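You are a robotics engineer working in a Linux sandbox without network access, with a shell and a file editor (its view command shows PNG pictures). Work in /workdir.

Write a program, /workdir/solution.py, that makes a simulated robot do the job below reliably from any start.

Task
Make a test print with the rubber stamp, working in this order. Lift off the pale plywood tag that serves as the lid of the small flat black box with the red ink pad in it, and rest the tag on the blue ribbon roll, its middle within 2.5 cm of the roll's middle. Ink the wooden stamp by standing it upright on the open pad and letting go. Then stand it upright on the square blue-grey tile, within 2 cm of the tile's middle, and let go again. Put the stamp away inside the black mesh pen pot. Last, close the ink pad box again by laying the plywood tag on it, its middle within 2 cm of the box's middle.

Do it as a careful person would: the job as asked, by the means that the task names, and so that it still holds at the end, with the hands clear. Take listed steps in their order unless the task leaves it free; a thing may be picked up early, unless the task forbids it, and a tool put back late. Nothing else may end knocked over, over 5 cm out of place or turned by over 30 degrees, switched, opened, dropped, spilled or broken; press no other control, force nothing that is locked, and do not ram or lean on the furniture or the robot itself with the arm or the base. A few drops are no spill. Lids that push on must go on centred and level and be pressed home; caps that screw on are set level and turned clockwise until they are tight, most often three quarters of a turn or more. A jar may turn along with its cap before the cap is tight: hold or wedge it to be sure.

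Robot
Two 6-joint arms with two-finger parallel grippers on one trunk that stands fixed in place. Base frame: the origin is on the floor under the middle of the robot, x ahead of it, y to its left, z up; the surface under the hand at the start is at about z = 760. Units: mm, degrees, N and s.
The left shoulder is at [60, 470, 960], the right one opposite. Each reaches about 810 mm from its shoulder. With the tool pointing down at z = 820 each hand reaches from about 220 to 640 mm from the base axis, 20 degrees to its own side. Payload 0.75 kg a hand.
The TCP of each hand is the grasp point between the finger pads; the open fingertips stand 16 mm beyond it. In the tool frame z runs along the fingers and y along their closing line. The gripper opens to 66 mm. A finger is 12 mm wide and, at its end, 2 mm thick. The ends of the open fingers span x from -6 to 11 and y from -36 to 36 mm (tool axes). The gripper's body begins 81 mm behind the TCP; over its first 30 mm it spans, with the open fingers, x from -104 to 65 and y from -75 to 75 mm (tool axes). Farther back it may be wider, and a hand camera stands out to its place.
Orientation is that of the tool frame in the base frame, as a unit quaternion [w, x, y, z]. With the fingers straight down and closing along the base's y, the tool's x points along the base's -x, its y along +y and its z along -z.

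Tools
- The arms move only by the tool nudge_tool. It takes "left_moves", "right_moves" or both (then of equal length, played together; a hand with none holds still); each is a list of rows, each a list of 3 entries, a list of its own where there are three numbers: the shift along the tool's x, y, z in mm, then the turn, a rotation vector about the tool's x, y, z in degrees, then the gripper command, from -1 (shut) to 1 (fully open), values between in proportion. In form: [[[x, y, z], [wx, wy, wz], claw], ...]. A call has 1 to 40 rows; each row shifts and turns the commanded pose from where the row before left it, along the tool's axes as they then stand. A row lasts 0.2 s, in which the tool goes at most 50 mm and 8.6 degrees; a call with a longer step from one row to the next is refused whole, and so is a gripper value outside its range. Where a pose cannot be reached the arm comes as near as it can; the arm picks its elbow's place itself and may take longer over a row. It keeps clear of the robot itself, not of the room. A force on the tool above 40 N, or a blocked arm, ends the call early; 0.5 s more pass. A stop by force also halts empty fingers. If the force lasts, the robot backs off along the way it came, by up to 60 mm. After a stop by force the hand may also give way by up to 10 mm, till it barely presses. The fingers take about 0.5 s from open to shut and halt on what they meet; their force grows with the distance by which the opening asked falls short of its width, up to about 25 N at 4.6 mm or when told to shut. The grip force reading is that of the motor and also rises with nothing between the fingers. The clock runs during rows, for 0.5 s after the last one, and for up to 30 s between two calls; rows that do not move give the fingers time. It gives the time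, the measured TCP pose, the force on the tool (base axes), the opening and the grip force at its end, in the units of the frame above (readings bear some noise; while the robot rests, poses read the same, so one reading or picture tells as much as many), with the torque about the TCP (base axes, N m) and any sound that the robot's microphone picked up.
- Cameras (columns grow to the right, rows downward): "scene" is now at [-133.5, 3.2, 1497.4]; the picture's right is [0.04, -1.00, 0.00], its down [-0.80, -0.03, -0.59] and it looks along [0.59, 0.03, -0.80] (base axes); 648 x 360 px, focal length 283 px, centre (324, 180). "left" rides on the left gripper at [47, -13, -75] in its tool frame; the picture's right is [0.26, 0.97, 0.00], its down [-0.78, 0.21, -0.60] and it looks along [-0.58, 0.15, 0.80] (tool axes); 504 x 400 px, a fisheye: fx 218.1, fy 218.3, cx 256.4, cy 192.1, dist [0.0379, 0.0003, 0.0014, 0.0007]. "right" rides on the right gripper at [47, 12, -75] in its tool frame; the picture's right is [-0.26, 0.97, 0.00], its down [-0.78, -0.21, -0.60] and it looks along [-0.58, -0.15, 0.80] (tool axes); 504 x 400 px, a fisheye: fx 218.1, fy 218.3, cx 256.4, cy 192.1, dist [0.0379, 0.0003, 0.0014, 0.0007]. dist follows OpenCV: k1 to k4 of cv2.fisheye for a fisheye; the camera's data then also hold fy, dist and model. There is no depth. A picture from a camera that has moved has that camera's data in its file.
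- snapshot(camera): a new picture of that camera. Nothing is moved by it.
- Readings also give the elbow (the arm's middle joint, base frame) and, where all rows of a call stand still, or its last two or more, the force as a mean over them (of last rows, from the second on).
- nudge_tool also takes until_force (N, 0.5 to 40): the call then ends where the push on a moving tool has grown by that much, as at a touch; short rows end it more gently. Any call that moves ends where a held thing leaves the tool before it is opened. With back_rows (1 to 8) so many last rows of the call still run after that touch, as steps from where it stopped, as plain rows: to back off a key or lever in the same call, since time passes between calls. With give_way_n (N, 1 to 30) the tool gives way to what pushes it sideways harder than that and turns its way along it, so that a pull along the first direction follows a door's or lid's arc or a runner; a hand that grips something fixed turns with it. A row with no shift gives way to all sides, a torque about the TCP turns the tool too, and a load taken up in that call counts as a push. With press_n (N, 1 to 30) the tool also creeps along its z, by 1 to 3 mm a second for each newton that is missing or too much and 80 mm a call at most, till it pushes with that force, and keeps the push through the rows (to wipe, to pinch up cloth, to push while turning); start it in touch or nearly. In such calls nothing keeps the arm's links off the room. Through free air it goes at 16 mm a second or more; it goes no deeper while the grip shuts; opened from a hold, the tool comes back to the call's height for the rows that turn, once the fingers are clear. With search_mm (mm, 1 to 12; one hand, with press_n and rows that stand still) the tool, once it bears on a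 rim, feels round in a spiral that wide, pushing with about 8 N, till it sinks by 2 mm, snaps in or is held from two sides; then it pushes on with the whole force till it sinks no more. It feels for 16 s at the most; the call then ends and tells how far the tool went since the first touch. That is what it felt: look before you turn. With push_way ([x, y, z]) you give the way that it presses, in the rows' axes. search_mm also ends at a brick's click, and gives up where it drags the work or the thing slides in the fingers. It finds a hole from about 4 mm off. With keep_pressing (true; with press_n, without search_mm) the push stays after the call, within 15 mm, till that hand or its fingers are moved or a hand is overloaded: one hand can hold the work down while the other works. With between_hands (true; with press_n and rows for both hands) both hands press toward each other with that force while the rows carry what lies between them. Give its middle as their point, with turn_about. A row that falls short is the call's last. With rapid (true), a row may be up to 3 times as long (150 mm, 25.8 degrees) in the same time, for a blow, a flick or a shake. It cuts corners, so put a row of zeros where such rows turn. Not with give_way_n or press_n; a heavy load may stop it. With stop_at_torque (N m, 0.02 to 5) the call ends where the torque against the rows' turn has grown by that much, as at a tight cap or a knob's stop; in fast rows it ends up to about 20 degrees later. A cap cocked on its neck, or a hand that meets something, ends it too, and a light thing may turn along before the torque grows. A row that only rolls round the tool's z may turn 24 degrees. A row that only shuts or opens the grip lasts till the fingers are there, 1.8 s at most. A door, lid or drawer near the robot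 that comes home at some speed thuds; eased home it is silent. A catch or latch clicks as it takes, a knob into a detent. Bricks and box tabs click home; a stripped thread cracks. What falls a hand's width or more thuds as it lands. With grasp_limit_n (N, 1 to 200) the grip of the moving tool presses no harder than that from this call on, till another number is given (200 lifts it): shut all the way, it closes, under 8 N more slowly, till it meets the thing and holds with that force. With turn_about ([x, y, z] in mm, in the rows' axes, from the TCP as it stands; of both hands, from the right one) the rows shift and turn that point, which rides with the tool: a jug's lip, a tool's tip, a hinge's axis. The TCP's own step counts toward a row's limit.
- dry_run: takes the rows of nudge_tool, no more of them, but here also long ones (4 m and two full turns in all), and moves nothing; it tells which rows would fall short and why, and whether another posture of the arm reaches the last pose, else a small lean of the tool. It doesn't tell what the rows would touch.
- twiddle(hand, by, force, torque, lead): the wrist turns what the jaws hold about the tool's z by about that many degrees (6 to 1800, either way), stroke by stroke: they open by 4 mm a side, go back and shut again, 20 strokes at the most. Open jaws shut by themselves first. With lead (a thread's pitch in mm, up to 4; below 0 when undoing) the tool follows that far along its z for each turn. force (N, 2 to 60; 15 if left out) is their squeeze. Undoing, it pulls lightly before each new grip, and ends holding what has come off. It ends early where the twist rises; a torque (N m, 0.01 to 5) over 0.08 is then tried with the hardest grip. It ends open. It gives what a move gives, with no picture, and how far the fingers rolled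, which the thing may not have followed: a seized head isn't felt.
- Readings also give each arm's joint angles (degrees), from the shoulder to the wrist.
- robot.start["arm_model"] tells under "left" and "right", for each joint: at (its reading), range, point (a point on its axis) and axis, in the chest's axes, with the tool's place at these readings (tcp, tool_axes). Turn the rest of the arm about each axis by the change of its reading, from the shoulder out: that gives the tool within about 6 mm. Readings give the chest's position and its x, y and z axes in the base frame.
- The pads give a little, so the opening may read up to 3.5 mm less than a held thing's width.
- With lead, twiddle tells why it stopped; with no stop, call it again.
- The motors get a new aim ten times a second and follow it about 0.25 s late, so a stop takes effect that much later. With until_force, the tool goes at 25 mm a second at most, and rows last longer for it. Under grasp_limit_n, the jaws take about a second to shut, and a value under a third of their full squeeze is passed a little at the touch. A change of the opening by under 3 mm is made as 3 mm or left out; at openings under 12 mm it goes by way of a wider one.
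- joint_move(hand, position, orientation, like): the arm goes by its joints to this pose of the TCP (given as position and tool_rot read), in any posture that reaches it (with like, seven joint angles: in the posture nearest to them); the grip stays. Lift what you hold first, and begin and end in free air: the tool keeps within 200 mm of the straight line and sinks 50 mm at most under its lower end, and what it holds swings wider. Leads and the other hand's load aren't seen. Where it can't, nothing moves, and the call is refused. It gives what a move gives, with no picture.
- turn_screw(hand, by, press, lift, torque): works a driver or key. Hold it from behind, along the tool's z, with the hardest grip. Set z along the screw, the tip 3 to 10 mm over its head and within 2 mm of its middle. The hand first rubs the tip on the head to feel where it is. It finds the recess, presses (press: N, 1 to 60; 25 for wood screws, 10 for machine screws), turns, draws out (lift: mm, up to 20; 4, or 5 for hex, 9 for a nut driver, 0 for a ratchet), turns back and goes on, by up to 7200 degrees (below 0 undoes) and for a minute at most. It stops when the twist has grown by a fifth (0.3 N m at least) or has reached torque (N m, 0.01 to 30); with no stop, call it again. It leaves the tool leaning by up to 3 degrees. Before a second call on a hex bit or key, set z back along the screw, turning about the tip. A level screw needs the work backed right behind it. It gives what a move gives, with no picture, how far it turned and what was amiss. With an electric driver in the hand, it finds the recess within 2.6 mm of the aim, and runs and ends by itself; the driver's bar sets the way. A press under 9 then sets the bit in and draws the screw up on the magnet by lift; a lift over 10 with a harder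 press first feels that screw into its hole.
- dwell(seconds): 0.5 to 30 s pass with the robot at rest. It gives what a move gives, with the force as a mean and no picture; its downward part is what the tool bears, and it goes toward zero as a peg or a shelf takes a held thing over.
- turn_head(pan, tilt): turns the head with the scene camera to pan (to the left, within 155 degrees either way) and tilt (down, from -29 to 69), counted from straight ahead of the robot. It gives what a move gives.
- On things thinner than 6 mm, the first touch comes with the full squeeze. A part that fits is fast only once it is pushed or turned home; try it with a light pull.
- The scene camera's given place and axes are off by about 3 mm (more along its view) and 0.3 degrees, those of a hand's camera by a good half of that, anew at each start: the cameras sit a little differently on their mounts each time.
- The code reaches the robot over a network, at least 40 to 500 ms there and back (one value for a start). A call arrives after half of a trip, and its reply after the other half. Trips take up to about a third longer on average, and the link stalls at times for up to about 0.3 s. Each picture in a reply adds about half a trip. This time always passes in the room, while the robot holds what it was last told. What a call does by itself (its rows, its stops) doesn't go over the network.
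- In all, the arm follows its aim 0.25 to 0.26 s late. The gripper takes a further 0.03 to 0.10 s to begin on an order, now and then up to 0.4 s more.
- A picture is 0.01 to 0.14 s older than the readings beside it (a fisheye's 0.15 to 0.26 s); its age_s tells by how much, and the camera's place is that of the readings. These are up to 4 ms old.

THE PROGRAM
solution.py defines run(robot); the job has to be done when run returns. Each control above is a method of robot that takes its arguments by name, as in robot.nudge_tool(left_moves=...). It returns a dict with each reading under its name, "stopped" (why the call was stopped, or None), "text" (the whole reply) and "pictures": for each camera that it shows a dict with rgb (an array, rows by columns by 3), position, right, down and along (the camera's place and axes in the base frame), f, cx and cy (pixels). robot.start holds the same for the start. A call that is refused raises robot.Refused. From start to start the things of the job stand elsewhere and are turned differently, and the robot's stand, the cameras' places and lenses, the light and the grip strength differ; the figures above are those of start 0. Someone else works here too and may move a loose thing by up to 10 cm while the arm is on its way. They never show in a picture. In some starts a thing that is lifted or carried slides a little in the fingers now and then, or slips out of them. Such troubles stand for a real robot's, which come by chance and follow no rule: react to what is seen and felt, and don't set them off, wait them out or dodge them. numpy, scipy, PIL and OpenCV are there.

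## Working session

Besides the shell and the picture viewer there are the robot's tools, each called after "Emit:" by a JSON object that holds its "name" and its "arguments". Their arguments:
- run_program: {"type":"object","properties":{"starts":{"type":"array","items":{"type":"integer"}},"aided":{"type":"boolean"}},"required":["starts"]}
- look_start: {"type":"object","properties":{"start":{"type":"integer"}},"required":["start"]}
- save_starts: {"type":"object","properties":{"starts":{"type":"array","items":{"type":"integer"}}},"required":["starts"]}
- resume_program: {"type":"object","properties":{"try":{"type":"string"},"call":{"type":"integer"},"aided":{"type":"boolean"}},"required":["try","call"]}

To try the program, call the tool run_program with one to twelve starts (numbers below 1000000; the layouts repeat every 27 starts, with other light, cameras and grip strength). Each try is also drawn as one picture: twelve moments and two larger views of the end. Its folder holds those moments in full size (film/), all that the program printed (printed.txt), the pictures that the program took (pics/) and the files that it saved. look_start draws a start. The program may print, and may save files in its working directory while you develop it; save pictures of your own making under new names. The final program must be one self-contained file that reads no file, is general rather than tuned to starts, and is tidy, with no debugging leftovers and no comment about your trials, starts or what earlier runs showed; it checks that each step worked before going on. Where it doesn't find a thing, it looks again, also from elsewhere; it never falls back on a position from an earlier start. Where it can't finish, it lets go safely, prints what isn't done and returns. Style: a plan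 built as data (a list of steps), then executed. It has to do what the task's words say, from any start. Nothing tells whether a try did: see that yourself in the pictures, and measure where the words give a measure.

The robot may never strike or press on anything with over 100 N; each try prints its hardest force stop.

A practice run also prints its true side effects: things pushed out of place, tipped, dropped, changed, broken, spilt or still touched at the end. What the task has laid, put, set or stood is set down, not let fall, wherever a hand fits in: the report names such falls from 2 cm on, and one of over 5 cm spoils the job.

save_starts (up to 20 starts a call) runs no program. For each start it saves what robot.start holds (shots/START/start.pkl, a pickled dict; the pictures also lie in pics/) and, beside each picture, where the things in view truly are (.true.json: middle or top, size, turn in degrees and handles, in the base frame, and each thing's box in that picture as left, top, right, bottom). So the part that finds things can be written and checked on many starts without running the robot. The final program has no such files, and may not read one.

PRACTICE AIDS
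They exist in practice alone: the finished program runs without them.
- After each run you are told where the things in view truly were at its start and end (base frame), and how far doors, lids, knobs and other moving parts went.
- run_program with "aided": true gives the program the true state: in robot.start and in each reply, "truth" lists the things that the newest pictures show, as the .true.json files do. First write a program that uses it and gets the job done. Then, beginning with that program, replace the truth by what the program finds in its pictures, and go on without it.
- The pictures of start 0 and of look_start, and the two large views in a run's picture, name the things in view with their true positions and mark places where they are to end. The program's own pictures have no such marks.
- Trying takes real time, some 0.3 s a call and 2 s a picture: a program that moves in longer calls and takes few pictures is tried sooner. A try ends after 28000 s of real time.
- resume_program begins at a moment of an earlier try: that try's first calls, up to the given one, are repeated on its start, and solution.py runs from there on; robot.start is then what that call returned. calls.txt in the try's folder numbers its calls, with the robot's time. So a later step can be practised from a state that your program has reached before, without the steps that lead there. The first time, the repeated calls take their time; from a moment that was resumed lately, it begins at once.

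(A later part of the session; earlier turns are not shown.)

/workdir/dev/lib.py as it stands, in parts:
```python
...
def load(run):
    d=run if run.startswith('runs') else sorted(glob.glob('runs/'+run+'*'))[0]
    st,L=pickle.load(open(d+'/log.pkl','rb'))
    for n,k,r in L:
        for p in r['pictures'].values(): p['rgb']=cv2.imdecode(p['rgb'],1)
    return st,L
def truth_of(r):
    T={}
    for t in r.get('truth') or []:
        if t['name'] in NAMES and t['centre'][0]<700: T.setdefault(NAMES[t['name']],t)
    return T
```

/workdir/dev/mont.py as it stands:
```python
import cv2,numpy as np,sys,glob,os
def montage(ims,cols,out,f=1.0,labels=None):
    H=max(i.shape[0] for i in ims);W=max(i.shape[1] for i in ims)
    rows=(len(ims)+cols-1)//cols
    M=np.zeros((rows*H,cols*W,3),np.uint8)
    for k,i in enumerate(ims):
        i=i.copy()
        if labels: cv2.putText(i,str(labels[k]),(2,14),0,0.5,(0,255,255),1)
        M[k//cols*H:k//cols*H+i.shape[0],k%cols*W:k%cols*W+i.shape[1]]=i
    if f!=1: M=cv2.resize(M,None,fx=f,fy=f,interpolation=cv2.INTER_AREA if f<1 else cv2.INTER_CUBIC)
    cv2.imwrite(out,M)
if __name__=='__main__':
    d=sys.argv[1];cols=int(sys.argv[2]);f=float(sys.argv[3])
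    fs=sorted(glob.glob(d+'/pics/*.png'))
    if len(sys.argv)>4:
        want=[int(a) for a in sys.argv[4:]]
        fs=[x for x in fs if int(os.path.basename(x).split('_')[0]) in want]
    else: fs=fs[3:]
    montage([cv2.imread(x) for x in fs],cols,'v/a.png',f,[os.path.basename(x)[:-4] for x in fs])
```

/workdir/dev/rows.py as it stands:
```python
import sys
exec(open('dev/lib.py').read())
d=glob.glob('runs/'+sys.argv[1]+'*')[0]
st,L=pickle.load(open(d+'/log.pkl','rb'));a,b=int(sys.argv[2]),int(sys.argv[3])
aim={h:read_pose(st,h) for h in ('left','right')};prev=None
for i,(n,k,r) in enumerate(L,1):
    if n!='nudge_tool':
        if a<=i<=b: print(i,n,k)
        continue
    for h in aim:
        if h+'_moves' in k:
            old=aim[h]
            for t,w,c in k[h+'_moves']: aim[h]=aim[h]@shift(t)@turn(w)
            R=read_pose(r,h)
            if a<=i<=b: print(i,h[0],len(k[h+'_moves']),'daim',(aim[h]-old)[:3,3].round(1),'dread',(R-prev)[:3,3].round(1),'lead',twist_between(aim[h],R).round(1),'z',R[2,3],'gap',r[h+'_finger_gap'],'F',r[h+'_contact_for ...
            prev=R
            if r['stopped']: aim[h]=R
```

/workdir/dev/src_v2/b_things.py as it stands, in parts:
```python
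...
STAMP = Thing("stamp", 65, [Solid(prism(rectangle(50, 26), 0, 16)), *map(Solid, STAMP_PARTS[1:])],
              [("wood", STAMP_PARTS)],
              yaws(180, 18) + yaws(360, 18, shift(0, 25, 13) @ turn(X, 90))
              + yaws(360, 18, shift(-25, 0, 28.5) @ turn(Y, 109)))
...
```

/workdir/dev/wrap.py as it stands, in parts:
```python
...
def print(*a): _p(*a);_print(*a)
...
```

Emit:
{"name": "run_program", "arguments": {"starts": [47,48,49,50,51,52], "aided": true}}

```text
start 47: the program ran to its end; ended at 419 s after 310 calls; force stops 0; side effects: none; picture: runs/016_start47/film.png
truly, at the start (base frame, mm): plywood gift tag middle [430.0, 0.0, 776.0], turned 0.0 degrees; ribbon roll middle [273.0, 117.0, 772.0], turned 146.0 degrees; rubber stamp middle [331.0, -84.0, 792.0], turned -90.0 degrees; ink pad middle [430.0, 0.0, 767.0], turned 0.0 degrees; drip tile middle [360.0, -177.0, 763.0], turned 179.0 degrees; pen pot middle [378.0, 203.0, 809.0], turned -169.0 degrees; ribbon end middle [245.0, 115.0, 773.0], its own corners [[249.0, 133.0, 760.0], [247.0, 96.0, 760.0], [248.0, 96.0, 785.0], [249.0, 133.0, 785.0]], 15% lying open; ribbon flower middle [618.0, 194.0, 775.0], turned -90.0 degrees; flower heart middle [526.0, 429.0, 766.0], turned -7.0 degrees; flower heart middle [566.0, 398.0, 766.0], turned 0.0 degrees
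truly, at the end (base frame, mm): plywood gift tag middle [430.0, 4.0, 776.0], turned -3.0 degrees; ribbon roll middle [274.0, 117.0, 772.0], turned 145.0 degrees; rubber stamp middle [380.0, 202.0, 796.0], turned 4.0 degrees; ink pad middle [428.0, 6.0, 767.0], turned -3.0 degrees; drip tile middle [361.0, -176.0, 763.0], turned 180.0 degrees; pen pot middle [375.0, 207.0, 809.0], turned -168.0 degrees; flower heart middle [526.0, 429.0, 766.0], turned -7.0 degrees; sponge middle [545.0, -330.0, 776.0]; flower heart middle [566.0, 398.0, 766.0], turned 0.0 degrees; ribbon end middle [246.0, 116.0, 773.0], its own corners [[250.0, 134.0, 760.0], [247.0, 97.0, 760.0], [248.0, 97.0, 785.0], [250.0, 134.0, 785.0]], 15% lying open; finished flower middle [621.0, 585.0, 868.0], turned -90.0 degrees; glue gun plug middle [570.0, -650.0, 803.0], turned -90.0 degrees; hot glue stick middle [658.0, -345.0, 767.0], turned 0.0 degrees; hot glue stick middle [672.0, -345.0, 767.0], turned 0.0 degrees
truly, parts that move: lamp head turns from 0 (shut) to 55 (open) degrees: 0 at the start, 0 to 0 on the way, 0 at the end
Done: lift the tag off the box and rest it on the ribbon roll
(practice: dropping the stamp from 71 mm at [285.  59.])
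Setback: the left arm was stopped: out of reach
Setback: the left arm was stopped: out of reach
Setback: the left arm was stopped: out of reach
Setback: the left arm was stopped: out of reach
Setback: the left arm was stopped: out of reach
Setback: the left arm was stopped: out of reach
Setback: the left arm was stopped: out of reach
Setback: the left arm was stopped: out of reach
Setback: the left arm was stopped: out of reach
Done: ink the stamp by standing it on the pad
(practice: belief of tile shifted by [  7. -50.   0.])
Setback: the tile is not where it was
Done: stand the stamp on the tile
Done: put the stamp into the pen pot
(practice: belief of grasp shifted by [  1.  -0. -16.])
(practice: dropping the tag from 55 mm at [336.  79.])
Setback: the tag slipped out of the fingers
Done: close the box with the tag

start 48: the program ran to its end; ended at 300 s after 279 calls; force stops 0; side effects: none; picture: runs/016_start48/film.png
truly, at the start (base frame, mm): plywood gift tag middle [430.0, 50.0, 776.0], turned 0.0 degrees; ribbon roll middle [279.0, 50.0, 772.0], turned -20.0 degrees; rubber stamp middle [364.0, -124.0, 792.0], turned -90.0 degrees; ink pad middle [430.0, 50.0, 767.0], turned 0.0 degrees; drip tile middle [558.0, 0.0, 763.0], turned -101.0 degrees; pen pot middle [359.0, 270.0, 809.0], turned 145.0 degrees; ribbon end middle [306.0, 58.0, 773.0], its own corners [[306.0, 40.0, 760.0], [300.0, 76.0, 760.0], [299.0, 76.0, 785.0], [306.0, 40.0, 785.0]], 16% lying open; ribbon offcut middle [576.0, -198.0, 761.0], its own corners [[560.0, -188.0, 762.0], [566.0, -208.0, 762.0], [590.0, -203.0, 761.0], [588.0, -195.0, 761.0]], 100% lying open; sponge middle [545.0, -280.0, 776.0]; flower heart middle [526.0, 479.0, 766.0],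 turned -7.0 degrees; ribbon flower middle [618.0, 244.0, 775.0], turned -90.0 degrees; flower heart middle [566.0, 448.0, 766.0], turned 0.0 degrees; lamp head middle [762.0, 337.0, 1133.0], turned to 0.0 degrees (shut 0.0, open 55.0); ribbon petal middle [675.0, 161.0, 762.0], its own corners [[674.0, 173.0, 761.0], [667.0, 156.0, 762.0], [678.0, 153.0, 761.0], [684.0, 166.0, 761.0]], 100% lying open
truly, at the end (base frame, mm): plywood gift tag middle [428.0, 52.0, 776.0], turned -1.0 degrees; ribbon roll middle [279.0, 51.0, 772.0], turned -19.0 degrees; rubber stamp middle [360.0, 270.0, 796.0], turned -25.0 degrees; ink pad middle [428.0, 50.0, 767.0], turned 0.0 degrees; drip tile middle [558.0, 0.0, 763.0], turned -101.0 degrees; pen pot middle [357.0, 272.0, 809.0], turned 146.0 degrees; flower heart middle [526.0, 479.0, 766.0], turned -7.0 degrees; sponge middle [545.0, -280.0, 776.0]; flower heart middle [566.0, 448.0, 766.0], turned 0.0 degrees; glue gun plug middle [570.0, -600.0, 803.0], turned -90.0 degrees; ribbon end middle [305.0, 61.0, 773.0], its own corners [[307.0, 42.0, 760.0], [299.0, 78.0, 760.0], [298.0, 78.0, 785.0], [307.0, 42.0, 785.0]], 16% lying open; glued petal middle [597.0, 635.0, 965.0], its own corners [[600.0, 643.0, 958.0], [593.0, 643.0, 977.0], [593.0, 627.0, 977.0], [600.0, 627.0, 958.0]], 44% lying open; glued petal middle [615.0, 616.0, 966.0], its own corners [[607.0, 619.0, 958.0], [606.0, 613.0, 978.0], [623.0, 612.0, 979.0], [624.0, 618.0, 959.0]], 40% lying open; glued petal middle [616.0, 655.0, 966.0], its own corners [[624.0, 652.0, 959.0], [623.0, 658.0, 979.0], [607.0, 658.0, 978.0], [608.0, 651.0, 958.0]], 39% lying open; finished flower middle [621.0, 635.0, 868.0], turned -90.0 degrees; glued petal middle [636.0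, 635.0, 967.0], its own corners [[633.0, 627.0, 959.0], [639.0, 627.0, 979.0], [638.0, 643.0, 979.0], [633.0, 643.0, 959.0]], 38% lying open
truly, parts that move: lamp head turns from 0 (shut) to 55 (open) degrees: 0 at the start, 0 to 0 on the way, 0 at the end
(practice: belief of grasp shifted by [ -5.   0. -15.])
Done: lift the tag off the box and rest it on the ribbon roll
Done: ink the stamp by standing it on the pad
Done: stand the stamp on the tile
Done: put the stamp into the pen pot
Done: close the box with the tag

start 49: the program ran to its end; ended at 743 s after 511 calls; force stops 0; side effects: none; picture: runs/016_start49/film.png
truly, at the start (base frame, mm): plywood gift tag middle [430.0, -50.0, 776.0], turned 0.0 degrees; ribbon roll middle [259.0, -30.0, 772.0], turned -26.0 degrees; rubber stamp middle [345.0, -117.0, 792.0], turned -90.0 degrees; ink pad middle [430.0, -50.0, 767.0], turned 0.0 degrees; drip tile middle [355.0, -252.0, 763.0], turned -103.0 degrees; pen pot middle [415.0, 78.0, 809.0], turned -49.0 degrees; ribbon end middle [286.0, -24.0, 773.0], its own corners [[285.0, -43.0, 760.0], [282.0, -6.0, 760.0], [282.0, -6.0, 785.0], [285.0, -43.0, 785.0]], 18% lying open; ribbon flower middle [618.0, 144.0, 775.0], turned -90.0 degrees; flower heart middle [526.0, 379.0, 766.0], turned -7.0 degrees; flower heart middle [566.0, 348.0, 766.0], turned 0.0 degrees; ribbon offcut middle [576.0, -299.0, 761.0], its own corners [[560.0, -289.0, 762.0], [565.0, -308.0, 762.0], [590.0, -303.0, 761.0], [588.0, -295.0, 761.0]], 100% lying open; sponge middle [545.0, -380.0, 776.0]; ribbon petal middle [675.0, 61.0, 762.0], its own corners [[674.0, 73.0, 761.0], [667.0, 55.0, 762.0], [679.0, 53.0, 761.0], [684.0, 66.0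, 761.0]], 100% lying open
truly, at the end (base frame, mm): plywood gift tag middle [428.0, -53.0, 776.0], turned 2.0 degrees; ribbon roll middle [259.0, -30.0, 772.0], turned -26.0 degrees; rubber stamp middle [414.0, 73.0, 796.0], turned 33.0 degrees; ink pad middle [428.0, -55.0, 767.0], turned 2.0 degrees; drip tile middle [355.0, -249.0, 763.0], turned -102.0 degrees; pen pot middle [413.0, 82.0, 809.0], turned -50.0 degrees; sponge middle [545.0, -380.0, 776.0]; flower heart middle [526.0, 379.0, 766.0], turned -7.0 degrees; finished flower middle [621.0, 535.0, 868.0], turned -90.0 degrees; flower heart middle [566.0, 348.0, 766.0], turned 0.0 degrees; ribbon offcut middle [576.0, -299.0, 761.0], its own corners [[560.0, -289.0, 762.0], [565.0, -308.0, 762.0], [590.0, -303.0, 761.0], [588.0, -295.0, 761.0]], 100% lying open; hot glue stick middle [658.0, -395.0, 767.0], turned 0.0 degrees; ribbon end middle [286.0, -24.0, 773.0], its own corners [[285.0, -43.0, 760.0], [282.0, -6.0, 760.0], [282.0, -6.0, 785.0], [285.0, -43.0, 785.0]], 18% lying open; hot glue stick middle [672.0, -395.0, 767.0], turned 0.0 degrees
truly, parts that move: lamp head turns from 0 (shut) to 55 (open) degrees: 0 at the start, 0 to 0 on the way, 0 at the end
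Setback: the fingers missed the tag
(practice: belief of grasp shifted by [-7. -0. 17.])
Done: lift the tag off the box and rest it on the ribbon roll
(practice: belief of stamp shifted by [ -7. -30.   0.])
Done: ink the stamp by standing it on the pad
(practice: dropping the stamp from 85 mm at [ 391. -209.])
Setback: the stamp slipped out of the fingers
Setback: the stamp is not where it was
Setback: the stamp is not where it was
Setback: the stamp doesn't come to bear where it should
Done: stand the stamp on the tile
Done: put the stamp into the pen pot
Done: close the box with the tag

start 50: the program ran to its end; ended at 325 s after 281 calls; force stops 0; side effects: none; picture: runs/016_start50/film.png
truly, at the start (base frame, mm): plywood gift tag middle [430.0, -50.0, 776.0], turned 0.0 degrees; ribbon roll middle [332.0, -81.0, 772.0], turned 148.0 degrees; rubber stamp middle [250.0, -186.0, 792.0], turned -90.0 degrees; ink pad middle [430.0, -50.0, 767.0], turned 0.0 degrees; drip tile middle [465.0, -234.0, 763.0], turned 81.0 degrees; pen pot middle [417.0, 64.0, 809.0], turned 164.0 degrees; ribbon end middle [304.0, -84.0, 773.0], its own corners [[307.0, -65.0, 760.0], [307.0, -102.0, 760.0], [307.0, -102.0, 785.0], [307.0, -65.0, 785.0]], 17% lying open; sponge middle [545.0, -380.0, 776.0]; ribbon offcut middle [576.0, -298.0, 761.0], its own corners [[560.0, -288.0, 762.0], [566.0, -308.0, 762.0], [590.0, -303.0, 761.0], [588.0, -295.0, 761.0]], 100% lying open; hot glue stick middle [658.0, -395.0, 767.0], turned 0.0 degrees
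truly, at the end (base frame, mm): plywood gift tag middle [429.0, -54.0, 776.0], turned 2.0 degrees; ribbon roll middle [332.0, -81.0, 772.0], turned 147.0 degrees; rubber stamp middle [418.0, 59.0, 796.0], turned 43.0 degrees; ink pad middle [429.0, -56.0, 767.0], turned 2.0 degrees; drip tile middle [465.0, -234.0, 763.0], turned 81.0 degrees; pen pot middle [414.0, 68.0, 809.0], turned 163.0 degrees; flower heart middle [526.0, 379.0, 766.0], turned -7.0 degrees; sponge middle [545.0, -380.0, 776.0]; finished flower middle [621.0, 535.0, 868.0], turned -90.0 degrees; glued petal middle [636.0, 535.0, 967.0], its own corners [[633.0, 527.0, 959.0], [639.0, 527.0, 979.0], [638.0, 543.0, 979.0], [633.0, 543.0, 959.0]], 38% lying open; flower heart middle [566.0, 348.0, 766.0], turned 0.0 degrees; ribbon offcut middle [576.0, -298.0, 761.0], its own corners [[560.0, -288.0, 762.0], [566.0, -308.0, 762.0], [590.0, -303.0, 761.0], [588.0, -295.0, 761.0]], 100% lying open; ribbon end middle [304.0, -84.0, 773.0], its own corners [[308.0, -65.0, 760.0], [307.0, -102.0, 760.0], [307.0, -102.0, 785.0], [308.0, -65.0, 785.0]], 17% lying open; hot glue stick middle [658.0, -395.0, 767.0], turned 0.0 degrees; hot glue stick middle [672.0, -395.0, 767.0], turned 0.0 degrees
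Done: lift the tag off the box and rest it on the ribbon roll
(practice: belief of grasp shifted by [  2.  -1. -11.])
Done: ink the stamp by standing it on the pad
Done: stand the stamp on the tile
(practice: belief of stamp shifted by [-64.  21.   0.])
Setback: the stamp is not where it was
Done: put the stamp into the pen pot
Done: close the box with the tag

start 51: the program ran to its end; ended at 286 s after 259 calls; force stops 0; side effects: none; picture: runs/016_start51/film.png
truly, at the start (base frame, mm): plywood gift tag middle [430.0, 0.0, 776.0], turned 0.0 degrees; ribbon roll middle [282.0, -29.0, 772.0], turned -158.0 degrees; rubber stamp middle [381.0, -211.0, 792.0], turned -90.0 degrees; ink pad middle [430.0, 0.0, 767.0], turned 0.0 degrees; drip tile middle [463.0, -221.0, 763.0], turned 6.0 degrees; pen pot middle [356.0, 272.0, 809.0], turned -12.0 degrees; ribbon end middle [268.0, -53.0, 773.0], its own corners [[255.0, -40.0, 760.0], [284.0, -62.0, 760.0], [285.0, -62.0, 785.0], [255.0, -40.0, 785.0]], 17% lying open; ribbon offcut middle [576.0, -249.0, 761.0], its own corners [[560.0, -239.0, 762.0], [565.0, -258.0, 762.0], [590.0, -253.0, 761.0], [588.0, -245.0, 761.0]], 100% lying open; sponge middle [545.0, -330.0, 776.0]
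truly, at the end (base frame, mm): plywood gift tag middle [424.0, 2.0, 776.0], turned 179.0 degrees; ribbon roll middle [282.0, -29.0, 772.0], turned -158.0 degrees; rubber stamp middle [332.0, 271.0, 796.0], turned 39.0 degrees; ink pad middle [425.0, 3.0, 767.0], turned -1.0 degrees; drip tile middle [463.0, -221.0, 763.0], turned 6.0 degrees; pen pot middle [339.0, 274.0, 809.0], turned -14.0 degrees; sponge middle [545.0, -330.0, 776.0]; flower heart middle [526.0, 429.0, 766.0], turned -7.0 degrees; flower heart middle [566.0, 398.0, 766.0], turned 0.0 degrees; finished flower middle [621.0, 585.0, 868.0], turned -90.0 degrees; ribbon end middle [268.0, -54.0, 773.0], its own corners [[255.0, -40.0, 760.0], [284.0, -62.0, 760.0], [285.0, -62.0, 785.0], [255.0, -40.0, 785.0]], 16% lying open; hot glue stick middle [658.0, -345.0, 767.0], turned 0.0 degrees; hot glue stick middle [672.0, -345.0, 767.0], turned 0.0 degrees
(practice: belief of grasp shifted by [-4. -0.  9.])
Done: lift the tag off the box and rest it on the ribbon roll
Done: ink the stamp by standing it on the pad
Done: stand the stamp on the tile
(practice: belief of stamp shifted by [ -2. -22.   0.])
Done: put the stamp into the pen pot
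Done: close the box with the tag

start 52: the program ran to its end; ended at 286 s after 267 calls; force stops 0; side effects: none; picture: runs/016_start52/film.png
truly, at the start (base frame, mm): plywood gift tag middle [430.0, 50.0, 776.0], turned 0.0 degrees; ribbon roll middle [363.0, 137.0, 772.0], turned 162.0 degrees; rubber stamp middle [301.0, -54.0, 792.0], turned -90.0 degrees; ink pad middle [430.0, 50.0, 767.0], turned 0.0 degrees; drip tile middle [461.0, -152.0, 763.0], turned -146.0 degrees; pen pot middle [423.0, 259.0, 809.0], turned -136.0 degrees; ribbon end middle [337.0, 127.0, 773.0], its own corners [[335.0, 146.0, 760.0], [344.0, 110.0, 760.0], [344.0, 110.0, 785.0], [335.0, 146.0, 785.0]], 17% lying open; ribbon offcut middle [576.0, -198.0, 761.0], its own corners [[560.0, -188.0, 762.0], [566.0, -208.0, 762.0], [590.0, -203.0, 761.0], [588.0, -195.0, 761.0]], 100% lying open; sponge middle [545.0, -280.0, 776.0]; ribbon flower middle [618.0, 244.0, 775.0], turned -90.0 degrees
truly, at the end (base frame, mm): plywood gift tag middle [432.0, 55.0, 776.0], turned -2.0 degrees; ribbon roll middle [363.0, 137.0, 772.0], turned 162.0 degrees; rubber stamp middle [424.0, 254.0, 796.0], turned 36.0 degrees; ink pad middle [429.0, 53.0, 767.0], turned -2.0 degrees; drip tile middle [461.0, -152.0, 763.0], turned -145.0 degrees; pen pot middle [421.0, 260.0, 809.0], turned -135.0 degrees; flower heart middle [526.0, 479.0, 766.0], turned -7.0 degrees; sponge middle [545.0, -280.0, 776.0]; flower heart middle [566.0, 448.0, 766.0], turned 0.0 degrees; ribbon end middle [337.0, 127.0, 773.0], its own corners [[335.0, 146.0, 760.0], [344.0, 110.0, 760.0], [344.0, 110.0, 785.0], [335.0, 146.0, 785.0]], 17% lying open; finished flower middle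 [621.0, 635.0, 868.0], turned -90.0 degrees; hot glue stick middle [658.0, -295.0, 767.0], turned 0.0 degrees; ribbon flower middle [618.0, 244.0, 775.0], turned -90.0 degrees; hot glue stick middle [672.0, -295.0, 767.0], turned 0.0 degrees; ribbon leaf middle [696.0, 415.0, 766.0], its own corners [[682.0, 407.0, 765.0], [712.0, 410.0, 765.0], [710.0, 424.0, 765.0], [681.0, 420.0, 765.0]], 100% lying open; ribbon leaf middle [696.0, 450.0, 766.0], its own corners [[681.0, 443.0, 765.0], [711.0, 442.0, 765.0], [711.0, 458.0, 765.0], [681.0, 458.0, 765.0]], 100% lying open
Done: lift the tag off the box and rest it on the ribbon roll
(practice: belief of ink pad box shifted by [-24. -46.   0.])
Done: ink the stamp by standing it on the pad
Done: stand the stamp on the tile
Done: put the stamp into the pen pot
(practice: belief of grasp shifted by [  5.  -0. -12.])
Done: close the box with the tag
```

```bash
cd /workdir && head -24 runs/016_start49/dbg.txt | cut -c1-220; echo ...; awk -F'[][]' '$2>=130' runs/016_start49/dbg.txt | grep -v "lower\|  look\|load" | cut -c1-230 | sed 's/ribb.*| stam/stam/' | head -70
```

```text
[2] calib fing:96/148 [ 48.2 -12.3 -76.5]
[4] calib fing:100/148 [ 45.8  12.  -73.3]
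[6] survey ribb [265.6 -34.9 760. ] y1 l0 | tile [ 363.2 -255.7  760. ] y71 l0 | pen  [421.9  74.3 760. ] y2 l0 | tag [436.3 -53.3 775. ] y2 l0 | ink  [433.3 -54.2 760. ] y-2 l0 | stam [ 352.5 -121.8  760. ] y101 l0
[6] PLAN right tag -> ribbon roll cost 0.2 grasp [24.2  0.  16.5] lean 8 [ 0.  0. 25.] y15 l0
[10]  look right tag tile:22/23 pen :103/151 tag:146/151 ink :116/273 stam:5/10 x5 err [ 6.3  5.2  0.   0.2 -2.6  0.2] [436.7 -53.2 775. ] y-0 l0
[16]   lower [-0.1  0.8  5.1  0.6 -0.5  0.3] lead [0.2 3.3 6.5]
[17]  look right tag pen :51/73 tag:150/155 ink :118/268 x1 err [ 4.6  4.3  0.6 -0.  -2.7 -0. ] [436.1 -52.7 774.9] y-1 l0
[25]   lower [-0.3 -0.8 -1.4  0.1 -0.1  0.3] lead [-0.4  2.2  4.2]
[26]  look right tag pen :38/55 tag:142/149 ink :50/138 x1 err [ 3.8  3.5  1.  -0.1 -3.  -0.1] [435.3 -53.  775. ] y-1 l0
[27]   grip 0 51.7 [460.  -54.9 790.7]
[27] Setback: the fingers missed the tag
[28]   grip 59.7 59.6 [459.2 -54.9 790.5]
[30] survey ribb [265.6 -34.9 760. ] y1 l0 | tile [ 362.  -255.4  760. ] y76 l0 | pen  [419.6  71.3 760. ] y9 l0 | ink  [433.3 -54.2 760. ] y-2 l0 | stam [ 352.5 -121.8  760. ] y101 l0
[30] PLAN right tag -> ribbon roll cost 0.4 grasp [-19.5   0.   15.5] lean 0 [ 0.  0. 25.] y90 l0
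[34]  look right tag tile:127/134 pen :151/217 tag:176/177 ink :107/238 stam:124/131 x1 err [ 4.7  2.2 -0.4  0.7 -3.   0.2] [434.5 -55.2 775. ] y-2 l0
[40]   lower [-1.2  0.5  5.6  0.5 -0.3 -0. ] lead [1.6 2.  6.9]
[41]  look right tag tile:89/93 pen :41/72 tag:176/177 ink :102/161 stam:107/129 x1 err [ 4.3  1.8 -0.7  0.6 -2.8  0.5] [433.8 -55.1 775. ] y-2 l0
[49]   lower [-0.2 -0.3 -0.4  0.4 -0.2  0.1] lead [1.2 2.  6.7]
[50]  look right tag tile:59/61 pen :31/37 tag:176/177 ink :96/130 stam:91/113 x1 err [ 4.2  1.4 -0.5  0.9 -2.6  0.5] [433.9 -55.2 775. ] y-2 l0
[51]   grip 0 48.7 [413.8 -55.3 789.8]
[52] (practice: belief of grasp shifted by [-7. -0. 17.])
[54]  load tag:134/161 gap 48.7 grasp [-19.7  -0.5  13.4] z [  0.5   0.5 -57.3]
[54]  look right ribbon roll ribb:99/113 pen :16/16 ink :215/298 stam:36/72 x1 err [ 2.2  4.1 -2.6  1.5 -2.2  0.1] [264.4 -34.1 760. ] y3 l0
[65]   lower [-0.4 -1.2 -0.4  0.3 -0.5 -0. ] lead [ 2.8 -0.1  6.8]
...
[138]   grip 0 22.7 [435.2 -59.5 831.5]
[139] (practice: dropping the stamp from 85 mm at [ 391. -209.])
[141] Setback: the stamp slipped out of the fingers
[142]   grip 25.0 25.4 [ 395.5 -212.2  890.1]
[143] handnote tile? [ 364.5 -264.5  760. ] y78 l0 | stam? 
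[145] survey stam [ 357.  -226.3  779. ] y-36 l90
[147] survey ribb? [264. -39. 760.] y3 l0 | tile [ 357.1 -257.1  760. ] y83 l0
[147] PLAN right stamp -> None cost 15.1 grasp [ 0.   7.3 49.4] lean 70 [ 430. -150.  764.] y60 l18
[168]   grip 0 23.9 [ 326.4 -272.7  785.1]
[192]   grip 39.0 38.9 [ 439.2 -155.2  808.8]
[194] handnote stam [ 436.4 -154.1  773. ] y60 l90
[194] Setback: the stamp is not where it was
[198] survey ribb? [269.3 -35.8 760. ] y3 l0 | tile [ 355.3 -263.6  760. ] y75 l0 | pen  [420.3  68.5 759.9] y10 l0 | tag [266.4 -41.4 785. ] y95 l0 | ink  [436.6 -63.7 759.9] y-3 l0
[198] PLAN right stamp -> tile cost 6.7 grasp [ 0.   7.2 52. ] lean 50 [0. 0. 6.] y-30 l0
[224]   grip 0 23.3 [ 475.3 -178.4  780. ]
[244]   grip 39.0 38.9 [ 350.2 -258.4  817.3]
[246] handnote stam [ 427.5 -265.6  785.6] y5 l82
[246] Setback: the stamp is not where it was
[246] PLAN right stamp -> None cost 16.2 grasp [-7.3  0.  49.4] lean 70 [ 455.  -225.   771.7] y120 l28
[298]   grip 0 24.1 [ 377.3 -271.   784.6]
[311] Setback: the stamp doesn't come to bear where it should
[313] survey ribb? [269.3 -35.8 760. ] y3 l0 | tile [ 352.1 -249.5  760. ] y83 l0 | pen  [420.3  68.5 759.9] y10 l0 | tag [275.3 -44.1 785. ] y92 l0 | ink  [435.5 -56.4 759.9] y1 l0
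[313] PLAN right stamp -> None cost 5.0 grasp [-6.   0.5 53.4] lean 66 [ 380.  -150.   771.7] y-150 l28
[331]   grip 39.0 39.1 [ 363.2 -160.2  821.8]
[335] survey ribb? [266.2 -35.  760. ] y3 l0 | tile [ 362.5 -254.1  760. ] y78 l0 | pen  [420.3  68.5 759.9] y10 l0 | tag [266.2 -37.  785. ] y93 l0 | ink  [437.6 -54.9 759.9] y1 l0
[335] PLAN right stamp -> tile cost 0.0 grasp [-3.   1.7 57. ] lean 0 [0. 0. 6.] y120 l0
[356]   grip 0 22.5 [ 386.2 -151.3  815.2]
[376]   grip 39.0 39.1 [ 366.6 -253.5  819.1]
[378] Done: stand the stamp on the tile
[380] survey ribb? [266.2 -35.  760. ] y3 l0 | pen  [422.4  71.7 759.9] y11 l0 | tag [266.2 -37.  785. ] y93 l0 | ink  [436.3 -56.1 759.9] y2 l0
[380] PLAN right stamp -> None cost 0.3 grasp [-2.2 -0.6 57.5] lean 10 [330.  50. 760.] y-150 l0
[401]   grip 0 22.3 [ 362.7 -251.   823.3]
[415]   grip 39.0 38.6 [331.2  53.3 814.5]
[419] survey ribb? [266.8 -35.  760. ] y2 l0 | tile [ 361.2 -252.2  760. ] y77 l0 | pen  [421.9  72.2 760. ] y7 l0 | tag [267.2 -39.6 785. ] y93 l0 | ink  [438.1 -58.2 759.8] y1 l0
[419] PLAN left stamp -> pen pot cost 5.1 grasp [ 0.2  0.3 60.6] lean 18 [ 0.  0. 19.] y-150 l0
[440]   grip 0 23.9 [327.8  50.9 819.9]
[465]   grip 29.0 28.3 [424.1  64.  840.8]
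[467] Done: put the stamp into the pen pot
[469] survey ribb? [268.3 -34.2 760. ] y3 l0 | tile [ 361.2 -252.2  760. ] y77 l0 | tag [269.  -38.5 785.1] y93 l0 | ink  [436.3 -59.7 759.8] y-0 l0
[469] PLAN right tag -> ink pad box cost 0.4 grasp [-19.5   0.   15.5] lean 0 [ 0.  0. 15.] y0 l0
[490]   grip 0 48.9 [267.6 -57.9 799.2]
[507]   grip 57.0 56.9 [416.4 -57.5 790.5]
[509] Done: close the box with the tag
[511] survey stam [422.3  67.7 764. ] y-142 l0
```

```bash
cd /workdir && awk -F'[][]' '($2>=160 && $2<=194) || ($2>=224 && $2<=246) || ($2>=298 && $2<=333)' runs/016_start49/dbg.txt | cut -c1-200; cat dev/pics.py; python - <<'E'
exec(open('dev/lib.py').read())
st,L=load('016_start49')
for i,(n,k,r) in enumerate(L,1):
    if n=='snapshot' and 160<i<335:
        t=truth_of(r).get(STAMP)
        if t: print(i,k['camera'],{a:b for a,b in t.items() if a in('centre','yaw','foot_top_z','tilt','size')})
E
```

```text
[166]   lower [-0.5  0.   0.   0.7 -0.5 -0.1] lead [1.7 2.8 7.1]
[167]  look right stamp tile:51/80 ink :66/221 stam:100/147 x1 err [ 2.4 -9.2  0.5 -0.7 -2.9 -0.1] [ 353.8 -229.2  779. ] y-33 l90
[168]   grip 0 23.9 [ 326.4 -272.7  785.1]
[171]  load stam:52/75 gap 23.9 grasp [ 0.1  6.6 52. ] z [ -1.2 -52.2 -23.5]
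[171]  look right None ribb:25/25 tile:30/45 ink :80/94 tag:0/14 x1 err [-3.9  1.   3.8  0.5 -2.3  0.7] 
[176]   lower [ 1.1  1.   5.4  0.5 -0.  -0.1] lead [0.1 0.8 6. ]
[177]  load stam:56/76 gap 23.9 grasp [ 0.1  6.3 51.8] z [ -1.  -52.1 -23.7]
[177]  look right None tile:60/65 ink :32/51 x1 err [-2.8  1.6  3.7  0.6 -2.3  0.9] 
[191]   lower [ 4.4 -3.1  0.9  0.4 -1.1 -0.5] lead [ 6.4 -2.1 16.6]
[192]   grip 39.0 38.9 [ 439.2 -155.2  808.8]
[194] handnote stam [ 436.4 -154.1  773. ] y60 l90
[194]  look right stamp ribb:26/26 tile:1/2 ink :106/124 tag:8/21 stam:27/118 x5 err [0. 0. 0. 0. 0. 0.] [ 436.4 -154.1  773. ] y60 l90
[194] Setback: the stamp is not where it was
[224]   grip 0 23.3 [ 475.3 -178.4  780. ]
[227]  load stam:17/42 gap 23.7 grasp [ 0.2  8.7 51.7] z [  0.7 -32.2 -47.4]
[227]  look right tile ribb:0/14 tile:95/115 ink :53/76 tag:33/33 x1 err [-3.3  1.3 -5.1 -0.2 -2.3 -1.2] [ 356.6 -267.1  760. ] y73 l0
[232]   lower [-0.1  0.1  4.8  0.9 -0.3 -0. ] lead [1.6 2.8 6.9]
[233]  load stam:22/40 gap 23.7 grasp [-0.2  8.9 53.8] z [  1.5 -32.3 -47.3]
[233]  look right tile ribb:6/10 tile:64/79 tag:14/16 x1 err [-4.1 -0.7 -0.5  0.2 -2.1 -1.3] [ 356.5 -264.3  760. ] y74 l0
[243]   lower [-0.2 -0.9 -2.2  0.7 -0.6 -0.2] lead [2.6 1.2 7.1]
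[244]   grip 39.0 38.9 [ 350.2 -258.4  817.3]
[246] handnote stam [ 427.5 -265.6  785.6] y5 l82
[246]  look right stamp ribb:13/29 tile:121/131 tag:61/61 stam:11/118 x5 err [0. 0. 0. 0. 0. 0.] [ 427.5 -265.6  785.6] y5 l82
[246] Setback: the stamp is not where it was
[246] PLAN right stamp -> None cost 16.2 grasp [-7.3  0.  49.4] lean 70 [ 455.  -225.   771.7] y120 l28
[298]   grip 0 24.1 [ 377.3 -271.   784.6]
[301]  load stam:110/122 gap 24.1 grasp [-5.4  0.6 52.7] z [ 52.1  -1.4 -23.7]
[301]  look right None ribb:7/44 tile:10/40 ink :37/356 tag:0/96 x1 err [-10.1   3.8   4.6   2.6  -0.6   1.3] 
[306]   lower [ 0.5  0.2  4.9  0.7 -0.2  0. ] lead [3.2 0.3 7.8]
[307]  load stam:95/121 gap 24.1 grasp [-6.   0.5 53.4] z [ 52.3  -1.1 -23.3]
[307]  look right None ribb:0/12 tile:104/113 ink :39/372 tag:0/23 x1 err [ 0.7 -0.8  5.1  3.1 -2.   2.5] 
[311]   lower [ 0.1  2.7  9.5  1.1 -0.6 -0. ] lead [ 3.3  3.3 11.9]
[311] Setback: the stamp doesn't come to bear where it should
[313] survey ribb? [269.3 -35.8 760. ] y3 l0 | tile [ 352.1 -249.5  760. ] y83 l0 | pen  [420.3  68.5 759.9] y10 l0 | tag [275.3 -44.1 785. ] y92 l0 | ink  [435.5 -56.4 759.9] y1 l0
[313] PLAN right stamp -> None cost 5.0 grasp [-6.   0.5 53.4] lean 66 [ 380.  -150.   771.7] y-150 l28
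[316]  load stam:115/123 gap 24.1 grasp [-5.8  0.5 53. ] z [ 52.6  -1.4 -22.7]
[316]  look right None ribb:36/45 tile:92/116 ink :13/13 tag:143/143 x1 err [ 4.3 -2.  -6.  -0.  -4.   0.6] 
[321]   lower [ 0.3  0.5 10.6  0.5 -0.4 -0.1] lead [2.1 2.  7. ]
[322]  load stam:113/124 gap 24.1 grasp [-5.5  0.7 52.9] z [ 52.5  -2.  -23. ]
[322]  look right None ribb:13/58 tile:114/141 ink :59/89 tag:161/161 x1 err [ 5.6  1.6 -4.9 -0.4 -4.1  0.2] 
[330]   lower [-0.4 -0.2  2.6  0.3 -0.2  0. ] lead [1.1 1.7 9.7]
[331]   grip 39.0 39.1 [ 363.2 -160.2  821.8]
[333]  look right stamp tile:116/120 ink :160/168 tag:85/89 stam:99/101 x1 err [ 4.4  0.9 -4.5 -0.6 -4.   0. ] [ 382.6 -149.6  760. ] y-150 l0
import sys,pickle,cv2,numpy as np,glob
sys.path.insert(0,'/workdir/dev')
from mont import montage
d=glob.glob('runs/'+sys.argv[1]+'*')[0] if not sys.argv[1].startswith('runs') else sys.argv[1]
st,L=pickle.load(open(d+'/log.pkl','rb'));cols=int(sys.argv[2]);f=float(sys.argv[3]);ims=[];lab=[]
for k in map(int,sys.argv[4:]):
    for p in L[k-1][2]['pictures'].values():
        im=cv2.imdecode(p['rgb'],1)[...,::-1]
        if im.shape[1]>600: im=cv2.resize(im[60:260,198:450],None,fx=2,fy=2,interpolation=cv2.INTER_CUBIC)
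        ims.append(np.ascontiguousarray(im));lab.append(k)
montage(ims,cols,'v/a.png',f,lab)
167 right {'centre': [332.0, -250.0, 779.0], 'size': [50.0, 26.0, 65.0], 'yaw': 147.0, 'tilt': 90, 'foot_top_z': [766.0, 792.0]}
171 right {'centre': [429.0, -135.0, 847.0], 'size': [50.0, 26.0, 65.0], 'yaw': -117.0, 'tilt': 21, 'foot_top_z': [812.0, 882.0]}
177 right {'centre': [436.0, -143.0, 812.0], 'size': [50.0, 26.0, 65.0], 'yaw': -119.0, 'tilt': 24, 'foot_top_z': [777.0, 847.0]}
194 right {'centre': [459.0, -158.0, 773.0], 'size': [50.0, 26.0, 65.0], 'yaw': -118.0, 'tilt': 90, 'foot_top_z': [760.0, 786.0]}
198 scene {'centre': [459.0, -158.0, 773.0], 'size': [50.0, 26.0, 65.0], 'yaw': -118.0, 'tilt': 90, 'foot_top_z': [760.0, 786.0]}
203 right {'centre': [459.0, -158.0, 773.0], 'size': [50.0, 26.0, 65.0], 'yaw': -118.0, 'tilt': 90, 'foot_top_z': [760.0, 786.0]}
206 right {'centre': [459.0, -158.0, 773.0], 'size': [50.0, 26.0, 65.0], 'yaw': -118.0, 'tilt': 90, 'foot_top_z': [760.0, 786.0]}
223 right {'centre': [459.0, -158.0, 773.0], 'size': [50.0, 26.0, 65.0], 'yaw': -118.0, 'tilt': 90, 'foot_top_z': [760.0, 786.0]}
227 right {'centre': [329.0, -206.0, 885.0], 'size': [50.0, 26.0, 65.0], 'yaw': -129.0, 'tilt': 116, 'foot_top_z': [858.0, 911.0]}
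233 right {'centre': [370.0, -271.0, 845.0], 'size': [50.0, 26.0, 65.0], 'yaw': -132.0, 'tilt': 102, 'foot_top_z': [825.0, 864.0]}
246 right {'centre': [395.0, -258.0, 782.0], 'size': [50.0, 26.0, 65.0], 'yaw': -164.0, 'tilt': 100, 'foot_top_z': [752.0, 812.0]}
251 right {'centre': [395.0, -258.0, 782.0], 'size': [50.0, 26.0, 65.0], 'yaw': -164.0, 'tilt': 100, 'foot_top_z': [752.0, 812.0]}
256 right {'centre': [395.0, -258.0, 782.0], 'size': [50.0, 26.0, 65.0], 'yaw': -164.0, 'tilt': 100, 'foot_top_z': [752.0, 812.0]}
271 right {'centre': [395.0, -258.0, 782.0], 'size': [50.0, 26.0, 65.0], 'yaw': -164.0, 'tilt': 100, 'foot_top_z': [752.0, 812.0]}
275 right {'centre': [395.0, -258.0, 782.0], 'size': [50.0, 26.0, 65.0], 'yaw': -164.0, 'tilt': 100, 'foot_top_z': [752.0, 812.0]}
284 right {'centre': [395.0, -258.0, 782.0], 'size': [50.0, 26.0, 65.0], 'yaw': -164.0, 'tilt': 100, 'foot_top_z': [752.0, 812.0]}
288 right {'centre': [395.0, -258.0, 782.0], 'size': [50.0, 26.0, 65.0], 'yaw': -164.0, 'tilt': 100, 'foot_top_z': [752.0, 812.0]}
297 right {'centre': [395.0, -258.0, 782.0], 'size': [50.0, 26.0, 65.0], 'yaw': -164.0, 'tilt': 100, 'foot_top_z': [752.0, 812.0]}
301 right {'centre': [458.0, -215.0, 847.0], 'size': [50.0, 26.0, 65.0], 'yaw': -62.0, 'tilt': 30, 'foot_top_z': [807.0, 888.0]}
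307 right {'centre': [456.0, -217.0, 809.0], 'size': [50.0, 26.0, 65.0], 'yaw': -62.0, 'tilt': 34, 'foot_top_z': [768.0, 850.0]}
313 scene {'centre': [319.0, -399.0, 986.0], 'size': [50.0, 26.0, 65.0], 'yaw': 5.0, 'tilt': 70, 'foot_top_z': [951.0, 1022.0]}
316 right {'centre': [367.0, -156.0, 842.0], 'size': [50.0, 26.0, 65.0], 'yaw': 29.0, 'tilt': 30, 'foot_top_z': [800.0, 883.0]}
322 right {'centre': [361.0, -151.0, 824.0], 'size': [50.0, 26.0, 65.0], 'yaw': 29.0, 'tilt': 29, 'foot_top_z': [783.0, 865.0]}
333 right {'centre': [375.0, -146.0, 792.0], 'size': [50.0, 26.0, 65.0], 'yaw': 30.0, 'tilt': 0, 'foot_top_z': [760.0, 825.0]}
```

```bash
cd /workdir && python dev/pics.py 016_start49 3 0.9 223 227 233 167 171 177; python dev/rows.py 016_start49 222 244 | cut -c1-170
```

```text
222 r 2 daim [ 0.  -0.1 -1.5] dread [0.1 0.  0. ] lead [ 2.3  2.2 11.4  0.7 -0.1 -0.2] z 785.3 gap 41.8 F [-15.2, -8.2, 10.8] 
223 snapshot {'camera': 'right'}
224 r 6 daim [1.9 0.8 5.7] dread [ 0.9 -0.3  0.1] lead [ 1.3  1.   5.8  0.5  0.5 -0.3] z 785.4 gap 23.3 F [-22.0, -9.1, 6.1] 
225 r 7 daim [ 0.7  0.3 60.7] dread [-2.9 -2.7 37. ] lead [ -2.3  -2.  -17.9  -0.8   2.1  -0.3] z 822.4 gap 23.3 F [10.5, 4.3, -7.1] 
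226 r 28 daim [-165.   -30.    33.1] dread [-160.3  -27.7   54.7] lead [ 2.4  0.4  3.7  0.5 -0.2 -0.2] z 877.1 gap 23.7 F [2.5, 5.9, 1.5] 
227 snapshot {'camera': 'right'}
228 r 5 daim [ 43.1 -60.8   7.2] dread [ 40.9 -60.3   0.1] lead [ 0.2  0.8 -3.4 -0.4  0.4  0.1] z 877.2 gap 23.7 F [7.9, 12.2, -4.1] 
229 dry_run {'right_moves': [[[-6.045637198265808, 1.9905852479678146, 10.072634360213101], [-1.0927389512910262, 0.1396278686404403, -0.6825359453049079], -1.0], [[-4.47
230 r 5 daim [ -2.3  -3.6 -32.8] dread [ -0.8  -1.7 -22.4] lead [ 1.7  2.8  7.   0.9 -0.3  0. ] z 854.8 gap 23.7 F [1.1, 3.0, 5.4] 
231 dry_run {'right_moves': [[[-3.207883761540643, 0.10593683577982738, 5.105425866060102], [0.001610050870566493, 0.008004202869352078, 0.002719542904341957], -1.0], [[-
232 r 3 daim [ -0.5  -0.6 -12. ] dread [ -0.6  -0.5 -12.2] lead [ 1.6  2.8  6.9  0.9 -0.3 -0.1] z 842.6 gap 23.7 F [0.0, 1.4, 6.2] 
233 snapshot {'camera': 'right'}
234 dry_run {'right_moves': [[[-4.045146689081093, -1.750227760018948, 4.020792048377189], [0.6685683151160016, 0.34526661157189537, -1.1613503318370728], -1.0], [[-4.033
235 r 3 daim [  0.2   3.9 -11.3] dread [  1.4   3.3 -11.1] lead [ 2.8  2.2  7.   1.1 -0.4 -0.4] z 831.5 gap 23.7 F [1.4, 2.1, 5.1] 
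236 dry_run {'right_moves': [[[-4.334157030946926, -0.3208816549242659, 4.532719994264085], [-4.764500748408475e-15, 5.31498303419556e-15, 2.9333918374513397e-15], -1.0]]
237 r 2 daim [-0.9  0.8 -6.2] dread [-0.2  0.1 -6. ] lead [ 3.5  1.5  7.2  1.  -0.3 -0.6] z 825.5 gap 23.7 F [1.9, 2.1, 4.2] 
238 dry_run {'right_moves': [[[-1.8585125475849509, -0.15951882892557379, 2.0079092824263967], [4.9653309333657775e-14, -3.017919410231203e-14, 6.830906140542688e-15], -1
239 r 2 daim [-0.3  0.3 -2.7] dread [-0.9  0.3 -2.2] lead [ 2.9  1.5  7.7  0.9 -0.5 -0.4] z 823.3 gap 23.7 F [1.1, 2.5, 5.6] 
240 dry_run {'right_moves': [[[-1.5431621279507226, -0.21531916760180891, 2.2089034776882386], [4.3981920963557744e-14, -1.1404016891122447e-14, 3.949038828835856e-14], -
241 r 2 daim [-0.   0.1 -2.7] dread [-0.7 -0.3 -3.6] lead [ 2.2  1.1  6.8  0.7 -0.5 -0.2] z 819.7 gap 23.7 F [0.2, -0.5, 6.1] 
242 dry_run {'right_moves': [[[-1.0141727373480762, -0.08757398395504978, 1.566876794280688], [-6.276198159109264e-14, 1.9832760273199007e-14, -5.740929117284338e-15], -1
243 r 2 daim [ 0.   0.  -1.9] dread [ 0.4  0.1 -1.6] lead [ 2.6  1.2  7.1  0.7 -0.5 -0.2] z 818.1 gap 23.7 F [1.0, -0.6, 4.9] 
244 r 3 daim [1.  1.3 3.9] dread [ 0.2  0.5 -0.3] lead [ 1.8  0.3  2.9  0.2  0.  -0. ] z 817.8 gap 38.9 F [0.0, -1.0, 0.3] 
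```

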